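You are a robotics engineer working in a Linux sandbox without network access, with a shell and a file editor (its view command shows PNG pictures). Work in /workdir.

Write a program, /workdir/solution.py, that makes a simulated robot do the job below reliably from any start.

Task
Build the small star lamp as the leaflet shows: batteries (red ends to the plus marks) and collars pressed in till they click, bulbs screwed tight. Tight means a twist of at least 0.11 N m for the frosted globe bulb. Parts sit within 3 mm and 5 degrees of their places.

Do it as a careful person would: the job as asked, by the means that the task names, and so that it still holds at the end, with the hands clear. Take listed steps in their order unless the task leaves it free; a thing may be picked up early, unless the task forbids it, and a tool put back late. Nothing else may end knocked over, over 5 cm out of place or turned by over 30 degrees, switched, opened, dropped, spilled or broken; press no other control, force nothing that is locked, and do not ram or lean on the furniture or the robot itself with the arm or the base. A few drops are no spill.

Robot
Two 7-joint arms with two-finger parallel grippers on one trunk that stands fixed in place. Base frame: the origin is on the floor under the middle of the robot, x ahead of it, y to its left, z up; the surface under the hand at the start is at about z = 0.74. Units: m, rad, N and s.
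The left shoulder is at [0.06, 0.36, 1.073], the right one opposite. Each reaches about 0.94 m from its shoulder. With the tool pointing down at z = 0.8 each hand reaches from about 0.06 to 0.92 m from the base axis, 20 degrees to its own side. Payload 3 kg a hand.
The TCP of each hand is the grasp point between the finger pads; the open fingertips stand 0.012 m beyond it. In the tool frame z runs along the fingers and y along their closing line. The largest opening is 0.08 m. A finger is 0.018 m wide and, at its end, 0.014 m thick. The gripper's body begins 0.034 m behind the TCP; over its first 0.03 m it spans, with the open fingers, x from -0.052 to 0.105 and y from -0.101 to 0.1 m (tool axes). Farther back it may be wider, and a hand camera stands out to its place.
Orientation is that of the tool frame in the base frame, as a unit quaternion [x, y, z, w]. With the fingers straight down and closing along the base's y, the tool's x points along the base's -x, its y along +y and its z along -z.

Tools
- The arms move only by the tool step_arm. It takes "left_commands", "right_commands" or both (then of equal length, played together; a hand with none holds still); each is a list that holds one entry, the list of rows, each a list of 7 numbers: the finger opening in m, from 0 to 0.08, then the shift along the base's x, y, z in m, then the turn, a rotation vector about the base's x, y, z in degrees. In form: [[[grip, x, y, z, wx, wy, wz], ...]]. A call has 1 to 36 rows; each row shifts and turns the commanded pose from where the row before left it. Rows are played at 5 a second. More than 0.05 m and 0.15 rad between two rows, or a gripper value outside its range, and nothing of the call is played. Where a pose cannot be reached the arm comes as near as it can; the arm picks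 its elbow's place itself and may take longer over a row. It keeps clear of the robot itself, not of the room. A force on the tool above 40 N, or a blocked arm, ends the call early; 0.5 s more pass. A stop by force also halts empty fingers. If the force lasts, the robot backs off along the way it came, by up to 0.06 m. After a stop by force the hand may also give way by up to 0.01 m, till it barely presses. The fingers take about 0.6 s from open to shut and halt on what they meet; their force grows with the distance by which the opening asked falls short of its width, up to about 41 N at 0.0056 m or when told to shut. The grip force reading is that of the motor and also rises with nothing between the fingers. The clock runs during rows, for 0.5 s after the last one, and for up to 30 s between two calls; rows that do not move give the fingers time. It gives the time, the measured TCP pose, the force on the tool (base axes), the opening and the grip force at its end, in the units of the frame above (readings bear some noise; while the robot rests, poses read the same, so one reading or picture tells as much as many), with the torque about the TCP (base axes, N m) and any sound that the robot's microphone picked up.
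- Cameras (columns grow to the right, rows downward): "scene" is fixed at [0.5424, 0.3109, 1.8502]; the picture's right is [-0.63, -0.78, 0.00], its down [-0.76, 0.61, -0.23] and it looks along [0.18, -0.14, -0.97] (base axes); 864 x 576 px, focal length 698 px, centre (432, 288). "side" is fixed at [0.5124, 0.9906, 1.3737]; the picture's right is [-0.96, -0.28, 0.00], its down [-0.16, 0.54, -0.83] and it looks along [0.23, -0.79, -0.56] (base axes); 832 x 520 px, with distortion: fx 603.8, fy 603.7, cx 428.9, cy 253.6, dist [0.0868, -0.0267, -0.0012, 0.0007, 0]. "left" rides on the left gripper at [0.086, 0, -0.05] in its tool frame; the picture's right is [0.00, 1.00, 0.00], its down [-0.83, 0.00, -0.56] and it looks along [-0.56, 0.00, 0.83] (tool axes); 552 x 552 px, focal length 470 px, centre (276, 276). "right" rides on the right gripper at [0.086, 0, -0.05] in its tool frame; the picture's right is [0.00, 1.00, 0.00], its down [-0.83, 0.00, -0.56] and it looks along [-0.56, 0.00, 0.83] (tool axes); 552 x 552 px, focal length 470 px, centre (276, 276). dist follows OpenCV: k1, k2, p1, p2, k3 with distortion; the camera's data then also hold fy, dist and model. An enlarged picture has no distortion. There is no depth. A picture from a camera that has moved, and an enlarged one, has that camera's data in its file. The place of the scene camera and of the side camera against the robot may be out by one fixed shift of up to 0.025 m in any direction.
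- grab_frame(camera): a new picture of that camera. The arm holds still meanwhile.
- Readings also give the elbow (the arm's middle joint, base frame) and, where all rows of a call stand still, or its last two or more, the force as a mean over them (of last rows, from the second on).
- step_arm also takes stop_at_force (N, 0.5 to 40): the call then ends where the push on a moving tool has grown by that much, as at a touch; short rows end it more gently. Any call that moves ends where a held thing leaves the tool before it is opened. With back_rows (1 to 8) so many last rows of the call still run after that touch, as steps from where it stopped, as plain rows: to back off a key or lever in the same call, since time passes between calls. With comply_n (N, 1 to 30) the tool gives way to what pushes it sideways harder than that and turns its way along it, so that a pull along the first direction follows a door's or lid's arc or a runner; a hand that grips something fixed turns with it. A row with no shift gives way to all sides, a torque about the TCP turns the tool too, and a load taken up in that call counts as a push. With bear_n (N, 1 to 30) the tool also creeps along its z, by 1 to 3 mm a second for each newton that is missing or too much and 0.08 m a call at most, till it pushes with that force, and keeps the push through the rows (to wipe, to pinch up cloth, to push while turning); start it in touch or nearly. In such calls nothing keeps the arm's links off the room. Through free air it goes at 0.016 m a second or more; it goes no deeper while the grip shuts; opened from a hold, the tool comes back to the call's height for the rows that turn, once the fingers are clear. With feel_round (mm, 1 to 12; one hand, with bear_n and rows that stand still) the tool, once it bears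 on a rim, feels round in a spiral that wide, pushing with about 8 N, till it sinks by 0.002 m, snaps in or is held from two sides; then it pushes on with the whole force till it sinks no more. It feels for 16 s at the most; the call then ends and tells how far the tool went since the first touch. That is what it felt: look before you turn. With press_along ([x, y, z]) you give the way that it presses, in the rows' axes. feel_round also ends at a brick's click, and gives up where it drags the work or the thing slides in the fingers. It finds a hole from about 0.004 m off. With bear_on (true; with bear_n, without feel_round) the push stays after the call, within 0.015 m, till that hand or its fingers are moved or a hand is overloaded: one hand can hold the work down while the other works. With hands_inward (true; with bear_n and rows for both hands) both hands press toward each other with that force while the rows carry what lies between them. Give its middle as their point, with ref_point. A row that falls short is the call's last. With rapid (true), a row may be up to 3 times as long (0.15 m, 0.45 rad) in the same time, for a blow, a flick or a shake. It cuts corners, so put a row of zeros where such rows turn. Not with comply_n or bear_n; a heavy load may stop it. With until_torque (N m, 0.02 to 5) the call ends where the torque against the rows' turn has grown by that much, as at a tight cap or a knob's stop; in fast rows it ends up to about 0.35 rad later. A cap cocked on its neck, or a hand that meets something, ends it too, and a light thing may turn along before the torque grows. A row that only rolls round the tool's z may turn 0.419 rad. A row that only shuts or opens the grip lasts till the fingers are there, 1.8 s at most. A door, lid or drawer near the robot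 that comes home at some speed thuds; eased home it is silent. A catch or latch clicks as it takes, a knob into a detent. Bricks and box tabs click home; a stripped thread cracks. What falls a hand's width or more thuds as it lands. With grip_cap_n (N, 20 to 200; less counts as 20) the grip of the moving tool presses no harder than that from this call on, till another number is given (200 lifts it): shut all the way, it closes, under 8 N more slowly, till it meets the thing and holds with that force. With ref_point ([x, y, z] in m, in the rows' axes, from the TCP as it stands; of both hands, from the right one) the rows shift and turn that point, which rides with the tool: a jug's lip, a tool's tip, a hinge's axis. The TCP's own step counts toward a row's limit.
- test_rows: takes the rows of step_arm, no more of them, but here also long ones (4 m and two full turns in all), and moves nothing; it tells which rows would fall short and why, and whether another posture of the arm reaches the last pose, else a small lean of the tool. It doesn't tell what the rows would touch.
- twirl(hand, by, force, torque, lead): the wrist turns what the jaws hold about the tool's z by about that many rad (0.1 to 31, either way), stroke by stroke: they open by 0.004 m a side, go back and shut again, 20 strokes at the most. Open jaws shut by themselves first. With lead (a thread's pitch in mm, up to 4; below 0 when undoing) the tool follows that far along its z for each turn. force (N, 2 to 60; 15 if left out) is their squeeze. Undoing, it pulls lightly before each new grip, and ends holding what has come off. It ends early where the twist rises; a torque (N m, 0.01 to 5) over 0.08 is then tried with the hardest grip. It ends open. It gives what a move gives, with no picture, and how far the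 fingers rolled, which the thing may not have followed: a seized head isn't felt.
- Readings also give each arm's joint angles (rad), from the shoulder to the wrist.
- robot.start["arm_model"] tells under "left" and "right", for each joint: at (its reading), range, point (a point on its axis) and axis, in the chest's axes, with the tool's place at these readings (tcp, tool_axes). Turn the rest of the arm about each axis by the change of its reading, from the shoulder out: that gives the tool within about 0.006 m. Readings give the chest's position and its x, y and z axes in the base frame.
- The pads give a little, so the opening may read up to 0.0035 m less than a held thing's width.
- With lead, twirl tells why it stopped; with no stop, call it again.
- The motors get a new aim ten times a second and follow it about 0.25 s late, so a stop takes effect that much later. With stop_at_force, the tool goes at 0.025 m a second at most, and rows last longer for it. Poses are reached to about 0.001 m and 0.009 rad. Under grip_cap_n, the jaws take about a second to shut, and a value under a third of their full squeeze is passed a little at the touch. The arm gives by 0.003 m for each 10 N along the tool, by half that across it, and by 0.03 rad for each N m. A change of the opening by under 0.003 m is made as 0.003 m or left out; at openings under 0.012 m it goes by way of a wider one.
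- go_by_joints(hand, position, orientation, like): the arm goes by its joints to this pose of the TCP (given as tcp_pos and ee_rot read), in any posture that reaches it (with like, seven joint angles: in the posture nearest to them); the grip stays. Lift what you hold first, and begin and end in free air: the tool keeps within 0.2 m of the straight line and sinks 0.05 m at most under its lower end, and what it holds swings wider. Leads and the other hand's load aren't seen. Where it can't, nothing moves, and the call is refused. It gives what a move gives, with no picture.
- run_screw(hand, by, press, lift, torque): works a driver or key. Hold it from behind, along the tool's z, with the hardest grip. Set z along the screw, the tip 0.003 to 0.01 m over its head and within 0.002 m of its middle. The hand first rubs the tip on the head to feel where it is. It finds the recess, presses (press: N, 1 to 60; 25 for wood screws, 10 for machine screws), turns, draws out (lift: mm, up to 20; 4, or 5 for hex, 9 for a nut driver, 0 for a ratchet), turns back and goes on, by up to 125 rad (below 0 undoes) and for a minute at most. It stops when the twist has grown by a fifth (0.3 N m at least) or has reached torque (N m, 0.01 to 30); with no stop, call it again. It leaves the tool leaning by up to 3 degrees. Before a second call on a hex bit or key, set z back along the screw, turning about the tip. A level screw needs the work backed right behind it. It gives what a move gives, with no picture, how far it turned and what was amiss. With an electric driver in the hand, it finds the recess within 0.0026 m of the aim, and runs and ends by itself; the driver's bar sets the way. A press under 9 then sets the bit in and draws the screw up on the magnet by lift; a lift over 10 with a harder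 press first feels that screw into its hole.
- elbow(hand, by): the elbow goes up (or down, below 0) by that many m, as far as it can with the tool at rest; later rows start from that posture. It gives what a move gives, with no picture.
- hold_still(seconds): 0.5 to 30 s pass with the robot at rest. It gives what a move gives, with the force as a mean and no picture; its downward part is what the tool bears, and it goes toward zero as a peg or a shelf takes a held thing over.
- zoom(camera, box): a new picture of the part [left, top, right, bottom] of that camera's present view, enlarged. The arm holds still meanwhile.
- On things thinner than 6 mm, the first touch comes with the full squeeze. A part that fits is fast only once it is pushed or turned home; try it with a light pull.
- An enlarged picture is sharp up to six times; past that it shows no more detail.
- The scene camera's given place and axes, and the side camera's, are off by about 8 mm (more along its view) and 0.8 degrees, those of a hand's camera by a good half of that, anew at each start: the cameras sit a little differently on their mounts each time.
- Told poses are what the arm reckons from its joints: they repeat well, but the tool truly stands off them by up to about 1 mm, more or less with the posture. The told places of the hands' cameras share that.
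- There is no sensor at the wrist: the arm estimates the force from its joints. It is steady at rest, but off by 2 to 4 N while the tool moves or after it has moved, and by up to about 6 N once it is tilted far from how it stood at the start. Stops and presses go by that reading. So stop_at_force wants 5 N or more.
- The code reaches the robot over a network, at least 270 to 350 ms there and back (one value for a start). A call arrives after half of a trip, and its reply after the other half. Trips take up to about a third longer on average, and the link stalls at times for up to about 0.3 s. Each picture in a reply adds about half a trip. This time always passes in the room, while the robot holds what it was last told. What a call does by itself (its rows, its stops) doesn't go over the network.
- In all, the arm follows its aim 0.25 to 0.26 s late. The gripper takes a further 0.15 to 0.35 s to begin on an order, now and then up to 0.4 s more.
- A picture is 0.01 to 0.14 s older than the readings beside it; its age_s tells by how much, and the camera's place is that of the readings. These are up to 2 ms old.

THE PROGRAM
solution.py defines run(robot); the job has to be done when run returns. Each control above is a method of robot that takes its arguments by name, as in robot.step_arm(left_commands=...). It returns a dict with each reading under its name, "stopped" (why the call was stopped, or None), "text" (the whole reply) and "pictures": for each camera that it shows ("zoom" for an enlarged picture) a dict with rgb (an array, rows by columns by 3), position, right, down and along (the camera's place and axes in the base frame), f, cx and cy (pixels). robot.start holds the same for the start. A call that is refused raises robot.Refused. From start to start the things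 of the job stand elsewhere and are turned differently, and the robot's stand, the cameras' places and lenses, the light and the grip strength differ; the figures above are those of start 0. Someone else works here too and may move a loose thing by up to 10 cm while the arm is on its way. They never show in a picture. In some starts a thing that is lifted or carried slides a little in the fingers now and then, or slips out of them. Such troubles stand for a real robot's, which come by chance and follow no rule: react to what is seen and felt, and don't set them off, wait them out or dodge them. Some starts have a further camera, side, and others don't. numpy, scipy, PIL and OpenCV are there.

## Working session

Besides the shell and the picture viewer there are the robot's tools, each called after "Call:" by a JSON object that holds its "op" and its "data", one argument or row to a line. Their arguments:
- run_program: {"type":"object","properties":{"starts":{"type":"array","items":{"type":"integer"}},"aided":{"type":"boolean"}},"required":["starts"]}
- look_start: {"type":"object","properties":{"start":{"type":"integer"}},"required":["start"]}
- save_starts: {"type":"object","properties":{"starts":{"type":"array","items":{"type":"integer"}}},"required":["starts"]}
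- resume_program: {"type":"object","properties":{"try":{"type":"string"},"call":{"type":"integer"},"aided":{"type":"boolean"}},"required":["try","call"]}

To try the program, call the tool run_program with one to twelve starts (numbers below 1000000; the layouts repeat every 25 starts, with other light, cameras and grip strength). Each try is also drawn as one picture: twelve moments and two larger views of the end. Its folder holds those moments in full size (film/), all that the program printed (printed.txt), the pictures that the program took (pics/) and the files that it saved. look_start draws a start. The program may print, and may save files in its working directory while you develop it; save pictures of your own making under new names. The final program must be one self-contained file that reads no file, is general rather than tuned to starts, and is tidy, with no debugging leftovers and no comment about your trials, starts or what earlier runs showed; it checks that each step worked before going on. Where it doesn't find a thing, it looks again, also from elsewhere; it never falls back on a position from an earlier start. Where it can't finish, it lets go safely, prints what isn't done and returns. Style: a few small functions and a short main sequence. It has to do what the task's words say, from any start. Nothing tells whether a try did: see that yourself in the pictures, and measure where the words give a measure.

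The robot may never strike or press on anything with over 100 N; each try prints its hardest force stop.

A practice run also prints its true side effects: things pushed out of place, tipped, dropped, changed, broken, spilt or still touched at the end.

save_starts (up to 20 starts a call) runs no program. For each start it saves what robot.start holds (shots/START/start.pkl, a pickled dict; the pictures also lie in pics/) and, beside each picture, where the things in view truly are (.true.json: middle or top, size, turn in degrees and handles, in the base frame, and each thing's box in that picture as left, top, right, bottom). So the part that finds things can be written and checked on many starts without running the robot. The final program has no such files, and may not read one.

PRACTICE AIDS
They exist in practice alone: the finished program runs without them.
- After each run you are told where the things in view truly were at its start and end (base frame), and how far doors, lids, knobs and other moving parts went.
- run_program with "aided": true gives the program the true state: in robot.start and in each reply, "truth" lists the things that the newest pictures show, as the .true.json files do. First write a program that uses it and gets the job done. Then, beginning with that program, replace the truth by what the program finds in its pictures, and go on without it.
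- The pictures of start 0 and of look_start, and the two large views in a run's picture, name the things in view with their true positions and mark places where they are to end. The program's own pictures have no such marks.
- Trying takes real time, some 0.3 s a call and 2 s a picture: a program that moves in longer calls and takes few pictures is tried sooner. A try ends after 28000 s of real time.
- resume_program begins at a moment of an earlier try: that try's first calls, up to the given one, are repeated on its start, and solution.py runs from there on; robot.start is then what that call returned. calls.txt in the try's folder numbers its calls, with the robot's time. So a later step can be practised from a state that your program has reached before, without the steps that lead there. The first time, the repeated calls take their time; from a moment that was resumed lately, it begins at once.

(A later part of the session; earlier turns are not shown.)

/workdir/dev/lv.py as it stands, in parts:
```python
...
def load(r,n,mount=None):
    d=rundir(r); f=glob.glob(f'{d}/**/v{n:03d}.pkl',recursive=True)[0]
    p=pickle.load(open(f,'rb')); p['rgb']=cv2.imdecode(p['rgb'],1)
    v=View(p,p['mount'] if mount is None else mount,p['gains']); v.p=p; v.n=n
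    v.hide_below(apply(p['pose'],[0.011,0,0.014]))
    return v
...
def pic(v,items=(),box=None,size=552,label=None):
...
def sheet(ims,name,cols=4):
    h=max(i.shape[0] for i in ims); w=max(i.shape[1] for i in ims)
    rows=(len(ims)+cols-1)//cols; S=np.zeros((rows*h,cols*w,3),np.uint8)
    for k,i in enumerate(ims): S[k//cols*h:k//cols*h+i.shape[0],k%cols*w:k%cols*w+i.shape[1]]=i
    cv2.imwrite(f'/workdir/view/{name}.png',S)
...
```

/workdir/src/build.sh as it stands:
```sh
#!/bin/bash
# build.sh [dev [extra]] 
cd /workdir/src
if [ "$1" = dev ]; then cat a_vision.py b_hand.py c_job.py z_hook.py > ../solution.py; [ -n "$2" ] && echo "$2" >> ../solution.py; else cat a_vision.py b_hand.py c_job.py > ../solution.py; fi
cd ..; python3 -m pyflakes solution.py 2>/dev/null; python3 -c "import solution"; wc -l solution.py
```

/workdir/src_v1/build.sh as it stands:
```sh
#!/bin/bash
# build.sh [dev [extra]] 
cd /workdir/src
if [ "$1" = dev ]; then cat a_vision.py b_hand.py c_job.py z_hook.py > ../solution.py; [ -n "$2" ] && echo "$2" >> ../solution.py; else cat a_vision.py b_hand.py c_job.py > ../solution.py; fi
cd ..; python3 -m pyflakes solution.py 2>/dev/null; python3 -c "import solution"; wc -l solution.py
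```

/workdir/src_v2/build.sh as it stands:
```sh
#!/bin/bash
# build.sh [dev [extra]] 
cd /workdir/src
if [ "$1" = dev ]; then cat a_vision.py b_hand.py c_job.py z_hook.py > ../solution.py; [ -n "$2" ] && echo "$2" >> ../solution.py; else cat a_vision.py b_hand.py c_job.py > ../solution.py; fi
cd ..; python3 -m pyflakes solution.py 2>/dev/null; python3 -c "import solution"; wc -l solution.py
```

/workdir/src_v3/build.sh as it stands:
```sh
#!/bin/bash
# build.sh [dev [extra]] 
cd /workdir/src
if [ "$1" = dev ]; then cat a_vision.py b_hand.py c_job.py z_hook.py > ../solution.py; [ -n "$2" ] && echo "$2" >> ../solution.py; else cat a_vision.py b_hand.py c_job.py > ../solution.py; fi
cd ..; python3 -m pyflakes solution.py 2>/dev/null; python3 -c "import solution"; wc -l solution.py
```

View /workdir/runs/032_start5/film.png

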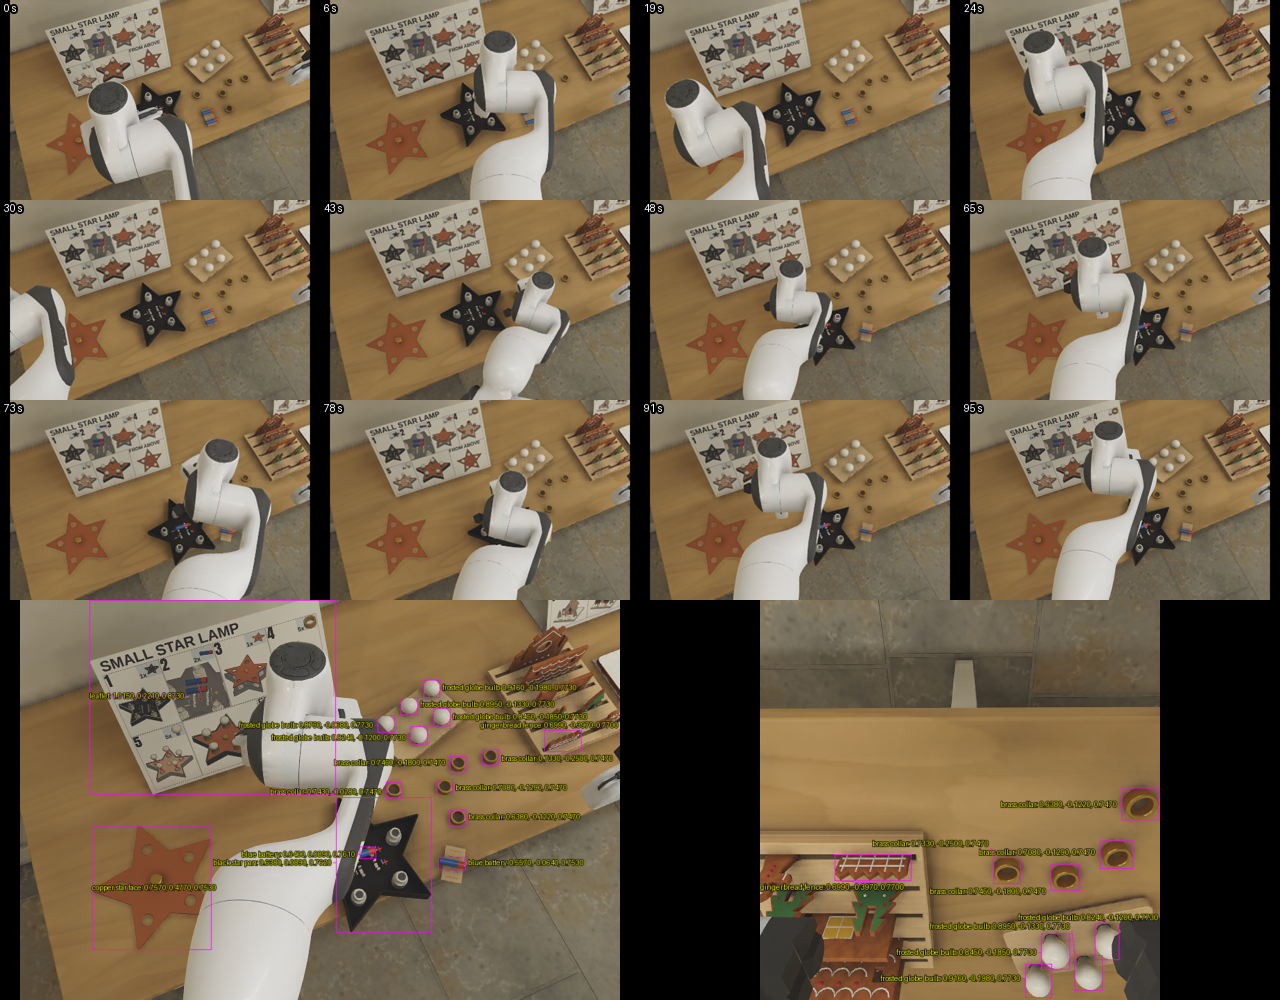

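```bash
cd /workdir; cp -r src src_v4; src/build.sh dev
```

```text
1222 solution.py
```

Call:
{"op": "run_program", "data": {
  "starts": [100,101,102,103,104,105,106,107,108,109,110,111]
}}

```text
start 100: the program ran to its end; ended at 682 s after 372 calls; force stops 0; side effects: none; picture: runs/033_start100/film.png
truly, at the start (base frame, m): black star pan middle [0.774, 0.147, 0.762], turned -96.0 degrees; copper star face middle [0.763, 0.485, 0.753], turned -68.0 degrees; blue battery middle [0.598, -0.039, 0.753], turned -92.0 degrees; blue battery middle [0.639, -0.041, 0.753], turned -91.0 degrees; brass collar middle [0.708, -0.045, 0.747], turned -114.0 degrees; brass collar middle [0.727, -0.098, 0.747], turned -84.0 degrees; brass collar middle [0.711, -0.206, 0.747], turned -89.0 degrees; brass collar middle [0.628, -0.132, 0.747], turned -114.0 degrees; brass collar middle [0.76, -0.269, 0.747], turned -68.0 degrees; frosted globe bulb middle [0.876, -0.069, 0.773], turned -89.0 degrees; frosted globe bulb middle [0.877, -0.137, 0.773], turned -89.0 degrees; frosted globe bulb middle [0.878, -0.205, 0.773], turned -89.0 degrees; frosted globe bulb middle [0.812, -0.104, 0.773], turned -89.0 degrees; frosted globe bulb middle [0.813, -0.172, 0.773], turned -89.0 degrees; gingerbread fence middle [0.699, -0.397, 0.77], turned -90.0 degrees; flat-topped fir biscuit middle [0.749, -0.402, 0.785], turned -90.0 degrees
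truly, at the end (base frame, m): black star pan middle [0.673, 0.144, 0.762], turned -104.0 degrees; copper star face middle [0.671, 0.145, 0.779], turned -104.0 degrees; blue battery middle [0.646, 0.151, 0.756], turned -104.0 degrees; blue battery middle [0.674, 0.144, 0.756], turned -104.0 degrees; brass collar middle [0.592, 0.12, 0.777], turned -110.0 degrees; brass collar middle [0.665, 0.074, 0.777], turned -81.0 degrees; brass collar middle [0.7, 0.21, 0.777], turned -80.0 degrees; brass collar middle [0.732, 0.129, 0.777], turned -117.0 degrees; brass collar middle [0.613, 0.204, 0.777], turned -48.0 degrees; frosted globe bulb middle [0.592, 0.12, 0.797], turned -89.0 degrees; frosted globe bulb middle [0.613, 0.204, 0.797], turned -78.0 degrees; frosted globe bulb middle [0.665, 0.074, 0.797], turned -84.0 degrees; frosted globe bulb middle [0.7, 0.21, 0.797], turned -81.0 degrees; frosted globe bulb middle [0.732, 0.129, 0.797], turned -85.0 degrees; gingerbread fence middle [0.699, -0.397, 0.77], turned -90.0 degrees; flat-topped fir biscuit middle [0.749, -0.402, 0.785], turned -90.0 degrees

start 101: the program ran to its end; ended at 701 s after 396 calls; force stops 0; side effects: none; picture: runs/033_start101/film.png
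truly, at the start (base frame, m): black star pan middle [0.786, 0.146, 0.762], turned -77.0 degrees; copper star face middle [0.807, 0.482, 0.753], turned -108.0 degrees; blue battery middle [0.63, -0.057, 0.753], turned -109.0 degrees; blue battery middle [0.669, -0.07, 0.753], turned -109.0 degrees; brass collar middle [0.736, -0.078, 0.747], turned -90.0 degrees; brass collar middle [0.719, -0.125, 0.747], turned -94.0 degrees; brass collar middle [0.707, -0.223, 0.747], turned -82.0 degrees; brass collar middle [0.662, -0.14, 0.747], turned -87.0 degrees; brass collar middle [0.606, -0.193, 0.747], turned -109.0 degrees; frosted globe bulb middle [0.869, -0.071, 0.773], turned -90.0 degrees; frosted globe bulb middle [0.869, -0.139, 0.773], turned -90.0 degrees; frosted globe bulb middle [0.869, -0.207, 0.773], turned -90.0 degrees; frosted globe bulb middle [0.805, -0.105, 0.773], turned -90.0 degrees; frosted globe bulb middle [0.805, -0.173, 0.773], turned -90.0 degrees; gingerbread fence middle [0.699, -0.397, 0.77], turned -90.0 degrees; flat-topped fir biscuit middle [0.749, -0.402, 0.785], turned -90.0 degrees
truly, at the end (base frame, m): black star pan middle [0.671, 0.145, 0.762], turned -106.0 degrees; copper star face middle [0.659, 0.136, 0.779], turned -178.0 degrees; blue battery middle [0.645, 0.152, 0.756], turned -106.0 degrees; blue battery middle [0.673, 0.144, 0.756], turned -106.0 degrees; brass collar middle [0.589, 0.123, 0.777], turned -118.0 degrees; brass collar middle [0.613, 0.206, 0.777], turned -101.0 degrees; brass collar middle [0.73, 0.128, 0.777], turned -70.0 degrees; brass collar middle [0.661, 0.074, 0.777], turned -93.0 degrees; brass collar middle [0.7, 0.209, 0.777], turned -115.0 degrees; frosted globe bulb middle [0.589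, 0.123, 0.797], turned -91.0 degrees; frosted globe bulb middle [0.613, 0.206, 0.797], turned -81.0 degrees; frosted globe bulb middle [0.661, 0.074, 0.797], turned -86.0 degrees; frosted globe bulb middle [0.7, 0.209, 0.797], turned -87.0 degrees; frosted globe bulb middle [0.73, 0.128, 0.797], turned -87.0 degrees; gingerbread fence middle [0.699, -0.397, 0.77], turned -90.0 degrees; flat-topped fir biscuit middle [0.749, -0.402, 0.785], turned -90.0 degrees
fit_collar: the collar is no longer where it was

start 102: the program ran to its end; ended at 736 s after 401 calls; force stops 0; side effects: none; picture: runs/033_start102/film.png
truly, at the start (base frame, m): black star pan middle [0.711, 0.135, 0.762], turned -81.0 degrees; copper star face middle [0.784, 0.467, 0.753], turned -94.0 degrees; blue battery middle [0.613, -0.071, 0.753], turned -94.0 degrees; blue battery middle [0.654, -0.074, 0.753], turned -94.0 degrees; brass collar middle [0.716, -0.046, 0.747], turned -86.0 degrees; brass collar middle [0.746, -0.114, 0.747], turned -128.0 degrees; brass collar middle [0.704, -0.233, 0.747], turned -102.0 degrees; brass collar middle [0.597, -0.157, 0.747], turned -108.0 degrees; brass collar middle [0.726, -0.172, 0.747], turned -110.0 degrees; frosted globe bulb middle [0.892, -0.109, 0.773], turned -85.0 degrees; frosted globe bulb middle [0.897, -0.177, 0.773], turned -85.0 degrees; frosted globe bulb middle [0.903, -0.245, 0.773], turned -85.0 degrees; frosted globe bulb middle [0.831, -0.148, 0.773], turned -85.0 degrees; frosted globe bulb middle [0.836, -0.216, 0.773], turned -85.0 degrees; gingerbread fence middle [0.699, -0.397, 0.77], turned -90.0 degrees; flat-topped fir biscuit middle [0.749, -0.402, 0.785], turned -90.0 degrees
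truly, at the end (base frame, m): black star pan middle [0.676, 0.139, 0.762], turned -103.0 degrees; copper star face middle [0.664, 0.13, 0.78], turned -174.0 degrees; blue battery middle [0.649, 0.145, 0.756], turned -103.0 degrees; blue battery middle [0.677, 0.139, 0.756], turned -103.0 degrees; brass collar middle [0.595, 0.113, 0.777], turned -95.0 degrees; brass collar middle [0.614, 0.198, 0.777], turned -127.0 degrees; brass collar middle [0.67, 0.068, 0.777], turned -102.0 degrees; brass collar middle [0.701, 0.206, 0.777], turned -76.0 degrees; brass collar middle [0.735, 0.126, 0.777], turned -113.0 degrees; frosted globe bulb middle [0.595, 0.113, 0.797], turned -81.0 degrees; frosted globe bulb middle [0.614, 0.198, 0.797], turned -71.0 degrees; frosted globe bulb middle [0.67, 0.068, 0.797], turned -77.0 degrees; frosted globe bulb middle [0.701, 0.206, 0.797], turned -76.0 degrees; frosted globe bulb middle [0.735, 0.126, 0.797], turned -78.0 degrees; gingerbread fence middle [0.699, -0.397, 0.77], turned -90.0 degrees; flat-topped fir biscuit middle [0.749, -0.402, 0.785], turned -90.0 degrees
fit_collar: the fingers missed the collar

start 103: the program ran to its end; ended at 692 s after 385 calls; force stops 0; side effects: none; picture: runs/033_start103/film.png
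truly, at the start (base frame, m): black star pan middle [0.751, 0.132, 0.762], turned -91.0 degrees; copper star face middle [0.697, 0.434, 0.753], turned -90.0 degrees; blue battery middle [0.634, -0.071, 0.753], turned -82.0 degrees; blue battery middle [0.675, -0.065, 0.753], turned -82.0 degrees; brass collar middle [0.727, -0.038, 0.747], turned -80.0 degrees; brass collar middle [0.717, -0.136, 0.747], turned -89.0 degrees; brass collar middle [0.721, -0.207, 0.747], turned -97.0 degrees; brass collar middle [0.645, -0.137, 0.747], turned -78.0 degrees; brass collar middle [0.631, -0.198, 0.747], turned -93.0 degrees; frosted globe bulb middle [0.862, -0.074, 0.773], turned -91.0 degrees; frosted globe bulb middle [0.861, -0.142, 0.773], turned -91.0 degrees; frosted globe bulb middle [0.86, -0.21, 0.773], turned -91.0 degrees; frosted globe bulb middle [0.798, -0.107, 0.773], turned -91.0 degrees; frosted globe bulb middle [0.797, -0.175, 0.773], turned -91.0 degrees; gingerbread fence middle [0.699, -0.397, 0.77], turned -90.0 degrees; flat-topped fir biscuit middle [0.749, -0.402, 0.785], turned -90.0 degrees
truly, at the end (base frame, m): black star pan middle [0.669, 0.141, 0.762], turned -91.0 degrees; copper star face middle [0.66, 0.129, 0.779], turned -162.0 degrees; blue battery middle [0.642, 0.141, 0.756], turned -91.0 degrees; blue battery middle [0.671, 0.141, 0.756], turned -91.0 degrees; brass collar middle [0.596, 0.098, 0.777], turned -66.0 degrees; brass collar middle [0.679, 0.07, 0.777], turned -77.0 degrees; brass collar middle [0.73, 0.14, 0.777], turned -78.0 degrees; brass collar middle [0.597, 0.185, 0.777], turned -64.0 degrees; brass collar middle [0.68, 0.211, 0.777], turned -68.0 degrees; frosted globe bulb middle [0.596, 0.098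, 0.797], turned -77.0 degrees; frosted globe bulb middle [0.597, 0.185, 0.797], turned -66.0 degrees; frosted globe bulb middle [0.679, 0.07, 0.797], turned -72.0 degrees; frosted globe bulb middle [0.68, 0.211, 0.797], turned -73.0 degrees; frosted globe bulb middle [0.73, 0.14, 0.797], turned -74.0 degrees; gingerbread fence middle [0.699, -0.397, 0.77], turned -90.0 degrees; flat-topped fir biscuit middle [0.749, -0.402, 0.785], turned -90.0 degrees

start 104: the program ran to its end; ended at 674 s after 382 calls; force stops 0; side effects: none; picture: runs/033_start104/film.png
truly, at the start (base frame, m): black star pan middle [0.792, 0.129, 0.762], turned -92.0 degrees; copper star face middle [0.711, 0.479, 0.753], turned -85.0 degrees; blue battery middle [0.617, -0.067, 0.753], turned -87.0 degrees; blue battery middle [0.659, -0.065, 0.753], turned -87.0 degrees; brass collar middle [0.726, -0.063, 0.747], turned -92.0 degrees; brass collar middle [0.724, -0.129, 0.747], turned -58.0 degrees; brass collar middle [0.737, -0.214, 0.747], turned -105.0 degrees; brass collar middle [0.647, -0.148, 0.747], turned -86.0 degrees; brass collar middle [0.668, -0.198, 0.747], turned -82.0 degrees; frosted globe bulb middle [0.881, -0.093, 0.773], turned -89.0 degrees; frosted globe bulb middle [0.882, -0.161, 0.773], turned -89.0 degrees; frosted globe bulb middle [0.883, -0.229, 0.773], turned -89.0 degrees; frosted globe bulb middle [0.817, -0.128, 0.773], turned -89.0 degrees; frosted globe bulb middle [0.818, -0.196, 0.773], turned -89.0 degrees; gingerbread fence middle [0.699, -0.397, 0.77], turned -90.0 degrees; flat-topped fir biscuit middle [0.749, -0.402, 0.785], turned -90.0 degrees
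truly, at the end (base frame, m): black star pan middle [0.671, 0.149, 0.762], turned -95.0 degrees; copper star face middle [0.67, 0.149, 0.779], turned -94.0 degrees; blue battery middle [0.643, 0.151, 0.756], turned -95.0 degrees; blue battery middle [0.672, 0.149, 0.756], turned -95.0 degrees; brass collar middle [0.595, 0.112, 0.777], turned -85.0 degrees; brass collar middle [0.675, 0.078, 0.777], turned -52.0 degrees; brass collar middle [0.686, 0.218, 0.777], turned -83.0 degrees; brass collar middle [0.602, 0.198, 0.777], turned -40.0 degrees; brass collar middle [0.732, 0.144, 0.777], turned -69.0 degrees; frosted globe bulb middle [0.595, 0.112, 0.797], turned -75.0 degrees; frosted globe bulb middle [0.602, 0.198, 0.797], turned -67.0 degrees; frosted globe bulb middle [0.675, 0.078, 0.797], turned -73.0 degrees; frosted globe bulb middle [0.686, 0.218, 0.797], turned -73.0 degrees; frosted globe bulb middle [0.732, 0.144, 0.797], turned -73.0 degrees; gingerbread fence middle [0.699, -0.397, 0.77], turned -90.0 degrees; flat-topped fir biscuit middle [0.749, -0.402, 0.785], turned -90.0 degrees

start 105: the program ran to its end; ended at 695 s after 373 calls; force stops 0; side effects: none; picture: runs/033_start105/film.png
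truly, at the start (base frame, m): black star pan middle [0.747, 0.162, 0.762], turned -90.0 degrees; copper star face middle [0.757, 0.477, 0.753], turned -88.0 degrees; blue battery middle [0.617, -0.033, 0.753], turned -94.0 degrees; blue battery middle [0.658, -0.035, 0.753], turned -93.0 degrees; brass collar middle [0.743, -0.028, 0.747], turned -75.0 degrees; brass collar middle [0.708, -0.129, 0.747], turned -86.0 degrees; brass collar middle [0.745, -0.18, 0.747], turned -87.0 degrees; brass collar middle [0.638, -0.122, 0.747], turned -55.0 degrees; brass collar middle [0.733, -0.25, 0.747], turned -59.0 degrees; frosted globe bulb middle [0.875, -0.068, 0.773], turned -72.0 degrees; frosted globe bulb middle [0.895, -0.133, 0.773], turned -72.0 degrees; frosted globe bulb middle [0.916, -0.198, 0.773], turned -72.0 degrees; frosted globe bulb middle [0.824, -0.12, 0.773], turned -72.0 degrees; frosted globe bulb middle [0.845, -0.185, 0.773], turned -72.0 degrees; gingerbread fence middle [0.699, -0.397, 0.77], turned -90.0 degrees; flat-topped fir biscuit middle [0.749, -0.402, 0.785], turned -90.0 degrees
truly, at the end (base frame, m): black star pan middle [0.673, 0.139, 0.762], turned -103.0 degrees; copper star face middle [0.66, 0.131, 0.779], turned -175.0 degrees; blue battery middle [0.646, 0.146, 0.756], turned -103.0 degrees; blue battery middle [0.674, 0.139, 0.756], turned -103.0 degrees; brass collar middle [0.592, 0.114, 0.777], turned -77.0 degrees; brass collar middle [0.612, 0.198, 0.777], turned -75.0 degrees; brass collar middle [0.732, 0.125, 0.777], turned -84.0 degrees; brass collar middle [0.666, 0.069, 0.777], turned -57.0 degrees; brass collar middle [0.699, 0.206, 0.777], turned -43.0 degrees; frosted globe bulb middle [0.666,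 0.069, 0.797], turned -75.0 degrees; frosted globe bulb middle [0.612, 0.198, 0.797], turned -59.0 degrees; frosted globe bulb middle [0.592, 0.114, 0.797], turned -61.0 degrees; frosted globe bulb middle [0.732, 0.125, 0.797], turned -70.0 degrees; frosted globe bulb middle [0.699, 0.206, 0.797], turned -59.0 degrees; gingerbread fence middle [0.699, -0.397, 0.77], turned -90.0 degrees; flat-topped fir biscuit middle [0.749, -0.402, 0.785], turned -90.0 degrees

start 106: the program ran to its end; ended at 682 s after 386 calls; force stops 0; side effects: none; picture: runs/033_start106/film.png
truly, at the start (base frame, m): black star pan middle [0.787, 0.156, 0.762], turned -94.0 degrees; copper star face middle [0.764, 0.488, 0.753], turned -92.0 degrees; blue battery middle [0.593, -0.066, 0.753], turned -72.0 degrees; blue battery middle [0.632, -0.053, 0.753], turned -72.0 degrees; brass collar middle [0.689, -0.078, 0.747], turned -59.0 degrees; brass collar middle [0.733, -0.143, 0.747], turned -96.0 degrees; brass collar middle [0.713, -0.236, 0.747], turned -69.0 degrees; brass collar middle [0.633, -0.155, 0.747], turned -93.0 degrees; brass collar middle [0.637, -0.21, 0.747], turned -67.0 degrees; frosted globe bulb middle [0.87, -0.034, 0.773], turned -83.0 degrees; frosted globe bulb middle [0.878, -0.101, 0.773], turned -83.0 degrees; frosted globe bulb middle [0.887, -0.169, 0.773], turned -83.0 degrees; frosted globe bulb middle [0.811, -0.076, 0.773], turned -83.0 degrees; frosted globe bulb middle [0.819, -0.143, 0.773], turned -83.0 degrees; gingerbread fence middle [0.699, -0.397, 0.77], turned -90.0 degrees; flat-topped fir biscuit middle [0.749, -0.402, 0.785], turned -90.0 degrees
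truly, at the end (base frame, m): black star pan middle [0.675, 0.15, 0.762], turned -103.0 degrees; copper star face middle [0.673, 0.15, 0.779], turned -103.0 degrees; blue battery middle [0.648, 0.156, 0.756], turned -103.0 degrees; blue battery middle [0.676, 0.15, 0.756], turned -102.0 degrees; brass collar middle [0.594, 0.124, 0.777], turned -57.0 degrees; brass collar middle [0.669, 0.079, 0.777], turned -97.0 degrees; brass collar middle [0.614, 0.209, 0.777], turned -52.0 degrees; brass collar middle [0.7, 0.217, 0.777], turned -89.0 degrees; brass collar middle [0.734, 0.137, 0.777], turned -53.0 degrees; frosted globe bulb middle [0.594, 0.124, 0.797], turned -82.0 degrees; frosted globe bulb middle [0.614, 0.209, 0.797], turned -72.0 degrees; frosted globe bulb middle [0.669, 0.079, 0.797], turned -79.0 degrees; frosted globe bulb middle [0.7, 0.217, 0.797], turned -78.0 degrees; frosted globe bulb middle [0.734, 0.137, 0.797], turned -78.0 degrees; gingerbread fence middle [0.699, -0.397, 0.77], turned -90.0 degrees; flat-topped fir biscuit middle [0.749, -0.402, 0.785], turned -90.0 degrees
fit_collar: the fingers missed the collar

start 107: the program ran to its end; ended at 717 s after 391 calls; force stops 0; side effects: none; picture: runs/033_start107/film.png
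truly, at the start (base frame, m): black star pan middle [0.734, 0.158, 0.762], turned -86.0 degrees; copper star face middle [0.782, 0.459, 0.753], turned -96.0 degrees; blue battery middle [0.59, -0.063, 0.753], turned -76.0 degrees; blue battery middle [0.63, -0.052, 0.753], turned -75.0 degrees; brass collar middle [0.688, -0.039, 0.747], turned -85.0 degrees; brass collar middle [0.718, -0.135, 0.747], turned -97.0 degrees; brass collar middle [0.706, -0.247, 0.747], turned -85.0 degrees; brass collar middle [0.626, -0.135, 0.747], turned -68.0 degrees; brass collar middle [0.634, -0.245, 0.747], turned -65.0 degrees; frosted globe bulb middle [0.865, -0.089, 0.773], turned -88.0 degrees; frosted globe bulb middle [0.868, -0.157, 0.773], turned -88.0 degrees; frosted globe bulb middle [0.871, -0.225, 0.773], turned -88.0 degrees; frosted globe bulb middle [0.803, -0.126, 0.773], turned -88.0 degrees; frosted globe bulb middle [0.805, -0.194, 0.773], turned -88.0 degrees; battery rest middle [0.61, -0.057, 0.744], turned -76.0 degrees; gingerbread fence middle [0.699, -0.397, 0.77], turned -90.0 degrees
truly, at the end (base frame, m): black star pan middle [0.673, 0.149, 0.762], turned -100.0 degrees; copper star face middle [0.661, 0.139, 0.779], turned -172.0 degrees; blue battery middle [0.646, 0.153, 0.756], turned -100.0 degrees; blue battery middle [0.674, 0.148, 0.756], turned -100.0 degrees; brass collar middle [0.594, 0.118, 0.777], turned -86.0 degrees; brass collar middle [0.609, 0.204, 0.777], turned -86.0 degrees; brass collar middle [0.695, 0.216, 0.777], turned -67.0 degrees; brass collar middle [0.671, 0.077, 0.777], turned -70.0 degrees; brass collar middle [0.733, 0.138, 0.777], turned -54.0 degrees; frosted globe bulb middle [0.594, 0.118, 0.797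], turned -82.0 degrees; frosted globe bulb middle [0.609, 0.204, 0.797], turned -72.0 degrees; frosted globe bulb middle [0.671, 0.077, 0.797], turned -78.0 degrees; frosted globe bulb middle [0.695, 0.216, 0.797], turned -77.0 degrees; frosted globe bulb middle [0.733, 0.138, 0.797], turned -78.0 degrees; gingerbread fence middle [0.699, -0.397, 0.77], turned -90.0 degrees; flat-topped fir biscuit middle [0.749, -0.402, 0.785], turned -90.0 degrees

start 108: the program ran to its end; ended at 701 s after 379 calls; force stops 0; side effects: none; picture: runs/033_start108/film.png
truly, at the start (base frame, m): black star pan middle [0.72, 0.132, 0.762], turned -89.0 degrees; copper star face middle [0.764, 0.486, 0.753], turned -120.0 degrees; blue battery middle [0.623, -0.058, 0.753], turned -92.0 degrees; blue battery middle [0.664, -0.059, 0.753], turned -91.0 degrees; brass collar middle [0.724, -0.08, 0.747], turned -80.0 degrees; brass collar middle [0.744, -0.141, 0.747], turned -87.0 degrees; brass collar middle [0.758, -0.225, 0.747], turned -88.0 degrees; brass collar middle [0.64, -0.15, 0.747], turned -118.0 degrees; brass collar middle [0.696, -0.248, 0.747], turned -102.0 degrees; frosted globe bulb middle [0.884, -0.097, 0.773], turned -81.0 degrees; frosted globe bulb middle [0.894, -0.164, 0.773], turned -81.0 degrees; frosted globe bulb middle [0.904, -0.232, 0.773], turned -81.0 degrees; frosted globe bulb middle [0.825, -0.14, 0.773], turned -81.0 degrees; frosted globe bulb middle [0.835, -0.207, 0.773], turned -81.0 degrees; battery rest middle [0.643, -0.058, 0.744], turned -92.0 degrees; gingerbread fence middle [0.699, -0.397, 0.77], turned -90.0 degrees
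truly, at the end (base frame, m): black star pan middle [0.672, 0.141, 0.762], turned -114.0 degrees; copper star face middle [0.659, 0.135, 0.779], turned 174.0 degrees; blue battery middle [0.647, 0.152, 0.756], turned -114.0 degrees; blue battery middle [0.674, 0.14, 0.756], turned -114.0 degrees; brass collar middle [0.588, 0.131, 0.777], turned -90.0 degrees; brass collar middle [0.653, 0.073, 0.777], turned -98.0 degrees; brass collar middle [0.728, 0.116, 0.777], turned -94.0 degrees; brass collar middle [0.623, 0.21, 0.777], turned -120.0 degrees; brass collar middle [0.71, 0.201, 0.777], turned -97.0 degrees; frosted globe bulb middle [0.588, 0.131, 0.797], turned -86.0 degrees; frosted globe bulb middle [0.623, 0.21, 0.797], turned -77.0 degrees; frosted globe bulb middle [0.653, 0.073, 0.797], turned -84.0 degrees; frosted globe bulb middle [0.71, 0.201, 0.797], turned -83.0 degrees; frosted globe bulb middle [0.728, 0.116, 0.797], turned -84.0 degrees; gingerbread fence middle [0.699, -0.397, 0.77], turned -90.0 degrees; flat-topped fir biscuit middle [0.749, -0.402, 0.785], turned -90.0 degrees

start 109: the program ran to its end; ended at 696 s after 376 calls; force stops 0; side effects: none; picture: runs/033_start109/film.png
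truly, at the start (base frame, m): black star pan middle [0.78, 0.143, 0.762], turned -85.0 degrees; copper star face middle [0.719, 0.462, 0.753], turned -86.0 degrees; blue battery middle [0.617, -0.054, 0.753], turned -93.0 degrees; blue battery middle [0.658, -0.056, 0.753], turned -93.0 degrees; brass collar middle [0.724, -0.059, 0.747], turned -72.0 degrees; brass collar middle [0.712, -0.125, 0.747], turned -102.0 degrees; brass collar middle [0.707, -0.218, 0.747], turned -87.0 degrees; brass collar middle [0.635, -0.125, 0.747], turned -93.0 degrees; brass collar middle [0.638, -0.197, 0.747], turned -71.0 degrees; frosted globe bulb middle [0.867, -0.067, 0.773], turned -84.0 degrees; frosted globe bulb middle [0.874, -0.134, 0.773], turned -84.0 degrees; frosted globe bulb middle [0.882, -0.202, 0.773], turned -84.0 degrees; frosted globe bulb middle [0.807, -0.107, 0.773], turned -84.0 degrees; frosted globe bulb middle [0.814, -0.175, 0.773], turned -84.0 degrees; battery rest middle [0.637, -0.055, 0.744], turned -93.0 degrees; gingerbread fence middle [0.699, -0.397, 0.77], turned -90.0 degrees
truly, at the end (base frame, m): black star pan middle [0.682, 0.147, 0.762], turned -105.0 degrees; copper star face middle [0.669, 0.139, 0.779], turned -177.0 degrees; blue battery middle [0.656, 0.154, 0.756], turned -105.0 degrees; blue battery middle [0.684, 0.147, 0.756], turned -105.0 degrees; brass collar middle [0.601, 0.124, 0.777], turned -82.0 degrees; brass collar middle [0.741, 0.132, 0.777], turned -104.0 degrees; brass collar middle [0.71, 0.213, 0.777], turned -78.0 degrees; brass collar middle [0.623, 0.208, 0.777], turned -95.0 degrees; brass collar middle [0.674, 0.077, 0.777], turned -72.0 degrees; frosted globe bulb middle [0.601, 0.124,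 0.797], turned -84.0 degrees; frosted globe bulb middle [0.623, 0.208, 0.797], turned -74.0 degrees; frosted globe bulb middle [0.674, 0.077, 0.797], turned -80.0 degrees; frosted globe bulb middle [0.71, 0.213, 0.797], turned -79.0 degrees; frosted globe bulb middle [0.741, 0.132, 0.797], turned -80.0 degrees; gingerbread fence middle [0.699, -0.397, 0.77], turned -90.0 degrees; flat-topped fir biscuit middle [0.749, -0.402, 0.785], turned -90.0 degrees

start 110: the program ran to its end; ended at 656 s after 382 calls; force stops 0; side effects: none; picture: runs/033_start110/film.png
truly, at the start (base frame, m): black star pan middle [0.724, 0.132, 0.762], turned -93.0 degrees; copper star face middle [0.774, 0.464, 0.753], turned -102.0 degrees; blue battery middle [0.605, -0.051, 0.753], turned -98.0 degrees; blue battery middle [0.646, -0.056, 0.753], turned -97.0 degrees; brass collar middle [0.706, -0.045, 0.747], turned -89.0 degrees; brass collar middle [0.721, -0.1, 0.747], turned -86.0 degrees; brass collar middle [0.725, -0.153, 0.747], turned -111.0 degrees; brass collar middle [0.611, -0.142, 0.747], turned -52.0 degrees; brass collar middle [0.707, -0.237, 0.747], turned -69.0 degrees; frosted globe bulb middle [0.863, -0.058, 0.773], turned -83.0 degrees; frosted globe bulb middle [0.872, -0.125, 0.773], turned -83.0 degrees; frosted globe bulb middle [0.88, -0.193, 0.773], turned -83.0 degrees; frosted globe bulb middle [0.804, -0.099, 0.773], turned -83.0 degrees; frosted globe bulb middle [0.812, -0.167, 0.773], turned -83.0 degrees; gingerbread fence middle [0.699, -0.397, 0.77], turned -90.0 degrees; flat-topped fir biscuit middle [0.749, -0.402, 0.785], turned -90.0 degrees
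truly, at the end (base frame, m): black star pan middle [0.667, 0.141, 0.762], turned -103.0 degrees; copper star face middle [0.666, 0.141, 0.779], turned -103.0 degrees; blue battery middle [0.64, 0.147, 0.756], turned -103.0 degrees; blue battery middle [0.668, 0.14, 0.756], turned -103.0 degrees; brass collar middle [0.586, 0.114, 0.777], turned -87.0 degrees; brass collar middle [0.661, 0.07, 0.777], turned -105.0 degrees; brass collar middle [0.605, 0.199, 0.777], turned -96.0 degrees; brass collar middle [0.692, 0.207, 0.777], turned -48.0 degrees; brass collar middle [0.726, 0.127, 0.777], turned -59.0 degrees; frosted globe bulb middle [0.586, 0.114, 0.797], turned -81.0 degrees; frosted globe bulb middle [0.661, 0.07, 0.797], turned -82.0 degrees; frosted globe bulb middle [0.605, 0.199, 0.797], turned -66.0 degrees; frosted globe bulb middle [0.726, 0.127, 0.797], turned -82.0 degrees; frosted globe bulb middle [0.692, 0.207, 0.797], turned -72.0 degrees; gingerbread fence middle [0.699, -0.397, 0.77], turned -90.0 degrees; flat-topped fir biscuit middle [0.749, -0.402, 0.785], turned -90.0 degrees

start 111: the program ran to its end; ended at 690 s after 376 calls; force stops 0; side effects: none; picture: runs/033_start111/film.png
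truly, at the start (base frame, m): black star pan middle [0.799, 0.136, 0.762], turned -83.0 degrees; copper star face middle [0.747, 0.466, 0.753], turned -112.0 degrees; blue battery middle [0.607, -0.053, 0.753], turned -117.0 degrees; blue battery middle [0.644, -0.072, 0.753], turned -117.0 degrees; brass collar middle [0.621, 0.059, 0.747], turned -111.0 degrees; brass collar middle [0.74, -0.126, 0.747], turned -98.0 degrees; brass collar middle [0.747, -0.233, 0.747], turned -111.0 degrees; brass collar middle [0.67, -0.145, 0.747], turned -75.0 degrees; brass collar middle [0.744, -0.072, 0.747], turned -122.0 degrees; frosted globe bulb middle [0.89, -0.111, 0.773], turned -86.0 degrees; frosted globe bulb middle [0.895, -0.179, 0.773], turned -86.0 degrees; frosted globe bulb middle [0.9, -0.247, 0.773], turned -86.0 degrees; frosted globe bulb middle [0.828, -0.15, 0.773], turned -86.0 degrees; frosted globe bulb middle [0.833, -0.217, 0.773], turned -86.0 degrees; battery rest middle [0.625, -0.062, 0.744], turned -117.0 degrees; gingerbread fence middle [0.699, -0.397, 0.77], turned -90.0 degrees
truly, at the end (base frame, m): black star pan middle [0.674, 0.152, 0.762], turned -102.0 degrees; copper star face middle [0.662, 0.143, 0.779], turned -174.0 degrees; blue battery middle [0.647, 0.157, 0.756], turned -101.0 degrees; blue battery middle [0.676, 0.151, 0.756], turned -101.0 degrees; brass collar middle [0.594, 0.124, 0.777], turned -134.0 degrees; brass collar middle [0.698, 0.219, 0.777], turned -91.0 degrees; brass collar middle [0.734, 0.139, 0.777], turned -108.0 degrees; brass collar middle [0.669, 0.081, 0.777], turned -77.0 degrees; brass collar middle [0.612, 0.209, 0.777], turned -126.0 degrees; frosted globe bulb middle [0.594, 0.124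, 0.797], turned -79.0 degrees; frosted globe bulb middle [0.612, 0.209, 0.797], turned -70.0 degrees; frosted globe bulb middle [0.669, 0.081, 0.797], turned -76.0 degrees; frosted globe bulb middle [0.698, 0.219, 0.797], turned -74.0 degrees; frosted globe bulb middle [0.734, 0.139, 0.797], turned -76.0 degrees; gingerbread fence middle [0.699, -0.397, 0.77], turned -90.0 degrees; flat-topped fir biscuit middle [0.749, -0.402, 0.785], turned -90.0 degrees
```

```bash
cd /workdir; grep -H '!!!!\|TAKEN' runs/033_start*/log.txt | cut -c1-200; grep -h 'settled off' runs/033_start*/log.txt | awk '{print $5,$6,$7,$8}' | tr -d '[]' | sed 's/off//' | python3 -c "
import sys,numpy as np
A=[]
for l in sys.stdin:
    w=[float(x) for x in l.split() if x.replace('.','').replace('-','').isdigit()]
    A.append(w[:3])
A=np.array([a for a in A if len(a)==3]); print(len(A), A.mean(0).round(2), A.std(0).round(2), abs(A).max(0))"; cat runs/033_start*/printed.txt | sort | uniq -c
```

```text
runs/033_start100/log.txt:[ 314.0 c191]   v57 hold change [0.0 -0.1 4.1] [0.0 -0.0 -0.0] op 0.0328 q 0.58 TAKEN 
runs/033_start101/log.txt:[ 224.2 c135] !!!! setback the collar is no longer where it was
runs/033_start102/log.txt:[ 202.4 c117] !!!! setback the fingers missed the collar
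runs/033_start106/log.txt:[ 258.0 c158] !!!! setback the fingers missed the collar
runs/033_start109/log.txt:[ 107.2 c59]   v20 hold change [0.0 -0.0 -6.0] [-0.0 -0.0 -0.5] op 0.0229 q 0.48 TAKEN 
60 [-0.04  0.1  -0.94] [0.41 0.45 0.87] [1.1 1.3 3.5]
      1 fit_collar: the collar is no longer where it was
      2 fit_collar: the fingers missed the collar
```

```bash
cd /workdir; for s in 0 2 3 7 8 10 12; do echo == $s; grep 'DROP\|!!!!\|VIEWS' runs/032_start$s/log.txt | python3 -c "
import sys,re
for l in sys.stdin:
    if 'VIEWS' in l:
        print(l[:l.index('[(')], re.findall(r\"\('blue battery', (\[.*?\], .*?)\)\", l))
    else: print(l.strip()[:100])"; done
```

```text
== 0
[  27.1 c15]   DROP at row 5 of 9
[  33.4 c17] !!!! setback the battery slipped out of the fingers
[  53.1 c27]   VIEWS [7, 8, 9, 10]  ['[0.598, -0.039, 0.753], -92.0, 9', '[0.724, 0.057, 0.747], 87.0, 159']
[  67.4 c33] !!!! setback the left hand was stopped on its way
[  82.3 c42]   VIEWS [13, 14, 15, 16]  ['[0.598, -0.039, 0.753], -92.0, 9', '[0.724, 0.057, 0.747], 87.0, 159']
== 2
[  27.5 c15]   DROP at row 5 of 9
[  34.0 c17] !!!! setback the battery slipped out of the fingers
[  53.5 c27]   VIEWS [7, 8, 9, 10]  ['[0.613, -0.071, 0.753], -94.0, 9', '[0.711, 0.14, 0.76], -133.0, 106']
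[  66.7 c35]   DROP at row 5 of 9
[  73.2 c37] !!!! setback the battery slipped out of the fingers
[  92.6 c47]   VIEWS [14, 15, 16, 17]  ['[0.71, -0.008, 0.747], 130.0, 106', '[0.711, 0.14, 0.76], -133.0, 106']
== 3
[  41.9 c25]   DROP at row 6 of 9
[  48.6 c27] !!!! setback the battery slipped out of the fingers
[  68.1 c37]   VIEWS [12, 13, 14, 15]  ['[0.634, -0.071, 0.753], -82.0, 9', '[0.775, 0.121, 0.752], -79.0, 125']
[  81.0 c45]   DROP at row 6 of 9
[  87.6 c47] !!!! setback the battery slipped out of the fingers
[ 106.9 c57]   VIEWS [19, 20, 21, 22]  ['[0.706, 0.161, 0.752], 74.0, 140', '[0.775, 0.121, 0.752], -79.0, 125']
== 7
[  26.4 c15]   DROP at row 6 of 9
[  32.9 c17] !!!! setback the battery slipped out of the fingers
[  51.7 c27]   VIEWS [7, 8, 9, 10]  ['[0.589, -0.063, 0.753], -75.0, 9', '[0.707, 0.145, 0.761], -130.0, 139']
[  64.3 c35]   DROP at row 6 of 10
[  70.8 c37] !!!! setback the battery slipped out of the fingers
[  90.1 c47]   VIEWS [14, 15, 16, 17]  ['[0.684, 0.03, 0.747], 106.0, 68', '[0.707, 0.145, 0.761], -130.0, 139']
== 8
[  26.8 c15]   DROP at row 6 of 8
[  33.0 c17] !!!! setback the battery slipped out of the fingers
[  52.4 c27]   VIEWS [7, 8, 9, 10]  ['[0.622, -0.058, 0.753], -92.0, 11', '[0.753, 0.137, 0.752], -112.0, 79']
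[  65.2 c35]   DROP at row 3 of 9
[  71.2 c37] !!!! setback the battery slipped out of the fingers
[  90.6 c47]   VIEWS [14, 15, 16, 17]  ['[0.65, 0.013, 0.747], -90.0, 42', '[0.753, 0.137, 0.752], -112.0, 79']
== 10
[  44.0 c25]   DROP at row 2 of 9
[  49.7 c27] !!!! setback the battery slipped out of the fingers
[  69.2 c37]   VIEWS [12, 13, 14, 15]  ['[0.604, -0.051, 0.753], -97.0, 10', '[0.667, -0.003, 0.747], -96.0, 1']
[  82.1 c45]   DROP at row 3 of 7
[  88.1 c47] !!!! setback the battery slipped out of the fingers
[ 107.6 c57]   VIEWS [19, 20, 21, 22]  ['[0.604, -0.051, 0.753], -97.0, 10', '[0.68, 0.009, 0.747], 86.0, 163']
== 12
[  26.6 c15]   DROP at row 3 of 9
[  32.7 c17] !!!! setback the battery slipped out of the fingers
[  51.9 c27]   VIEWS [7, 8, 9, 10]  ['[0.602, -0.057, 0.753], -97.0, 11', '[0.686, 0.013, 0.747], -92.0, 22']
[  65.3 c35]   DROP at row 2 of 6
[  71.4 c37] !!!! setback the battery slipped out of the fingers
[  90.9 c47]   VIEWS [14, 15, 16, 17]  ['[0.602, -0.057, 0.753], -97.0, 11', '[0.696, 0.029, 0.747], 91.0, 153']
```

```bash
cd /workdir/dev; cat > sheet32.py <<'E'
from lv import *
cases=[(0,7),(2,14),(3,19),(7,14),(8,14),(10,19),(12,14)]
ims=[]
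for s,n in cases[:4]:
    for k in range(4): ims.append(pic(load(f'/workdir/runs/032_start{s}',n+k),size=400,label=f's{s} v{n+k}'))
sheet(ims,'v',4)
E
python3 sheet32.py
```

```text
(no output)
```

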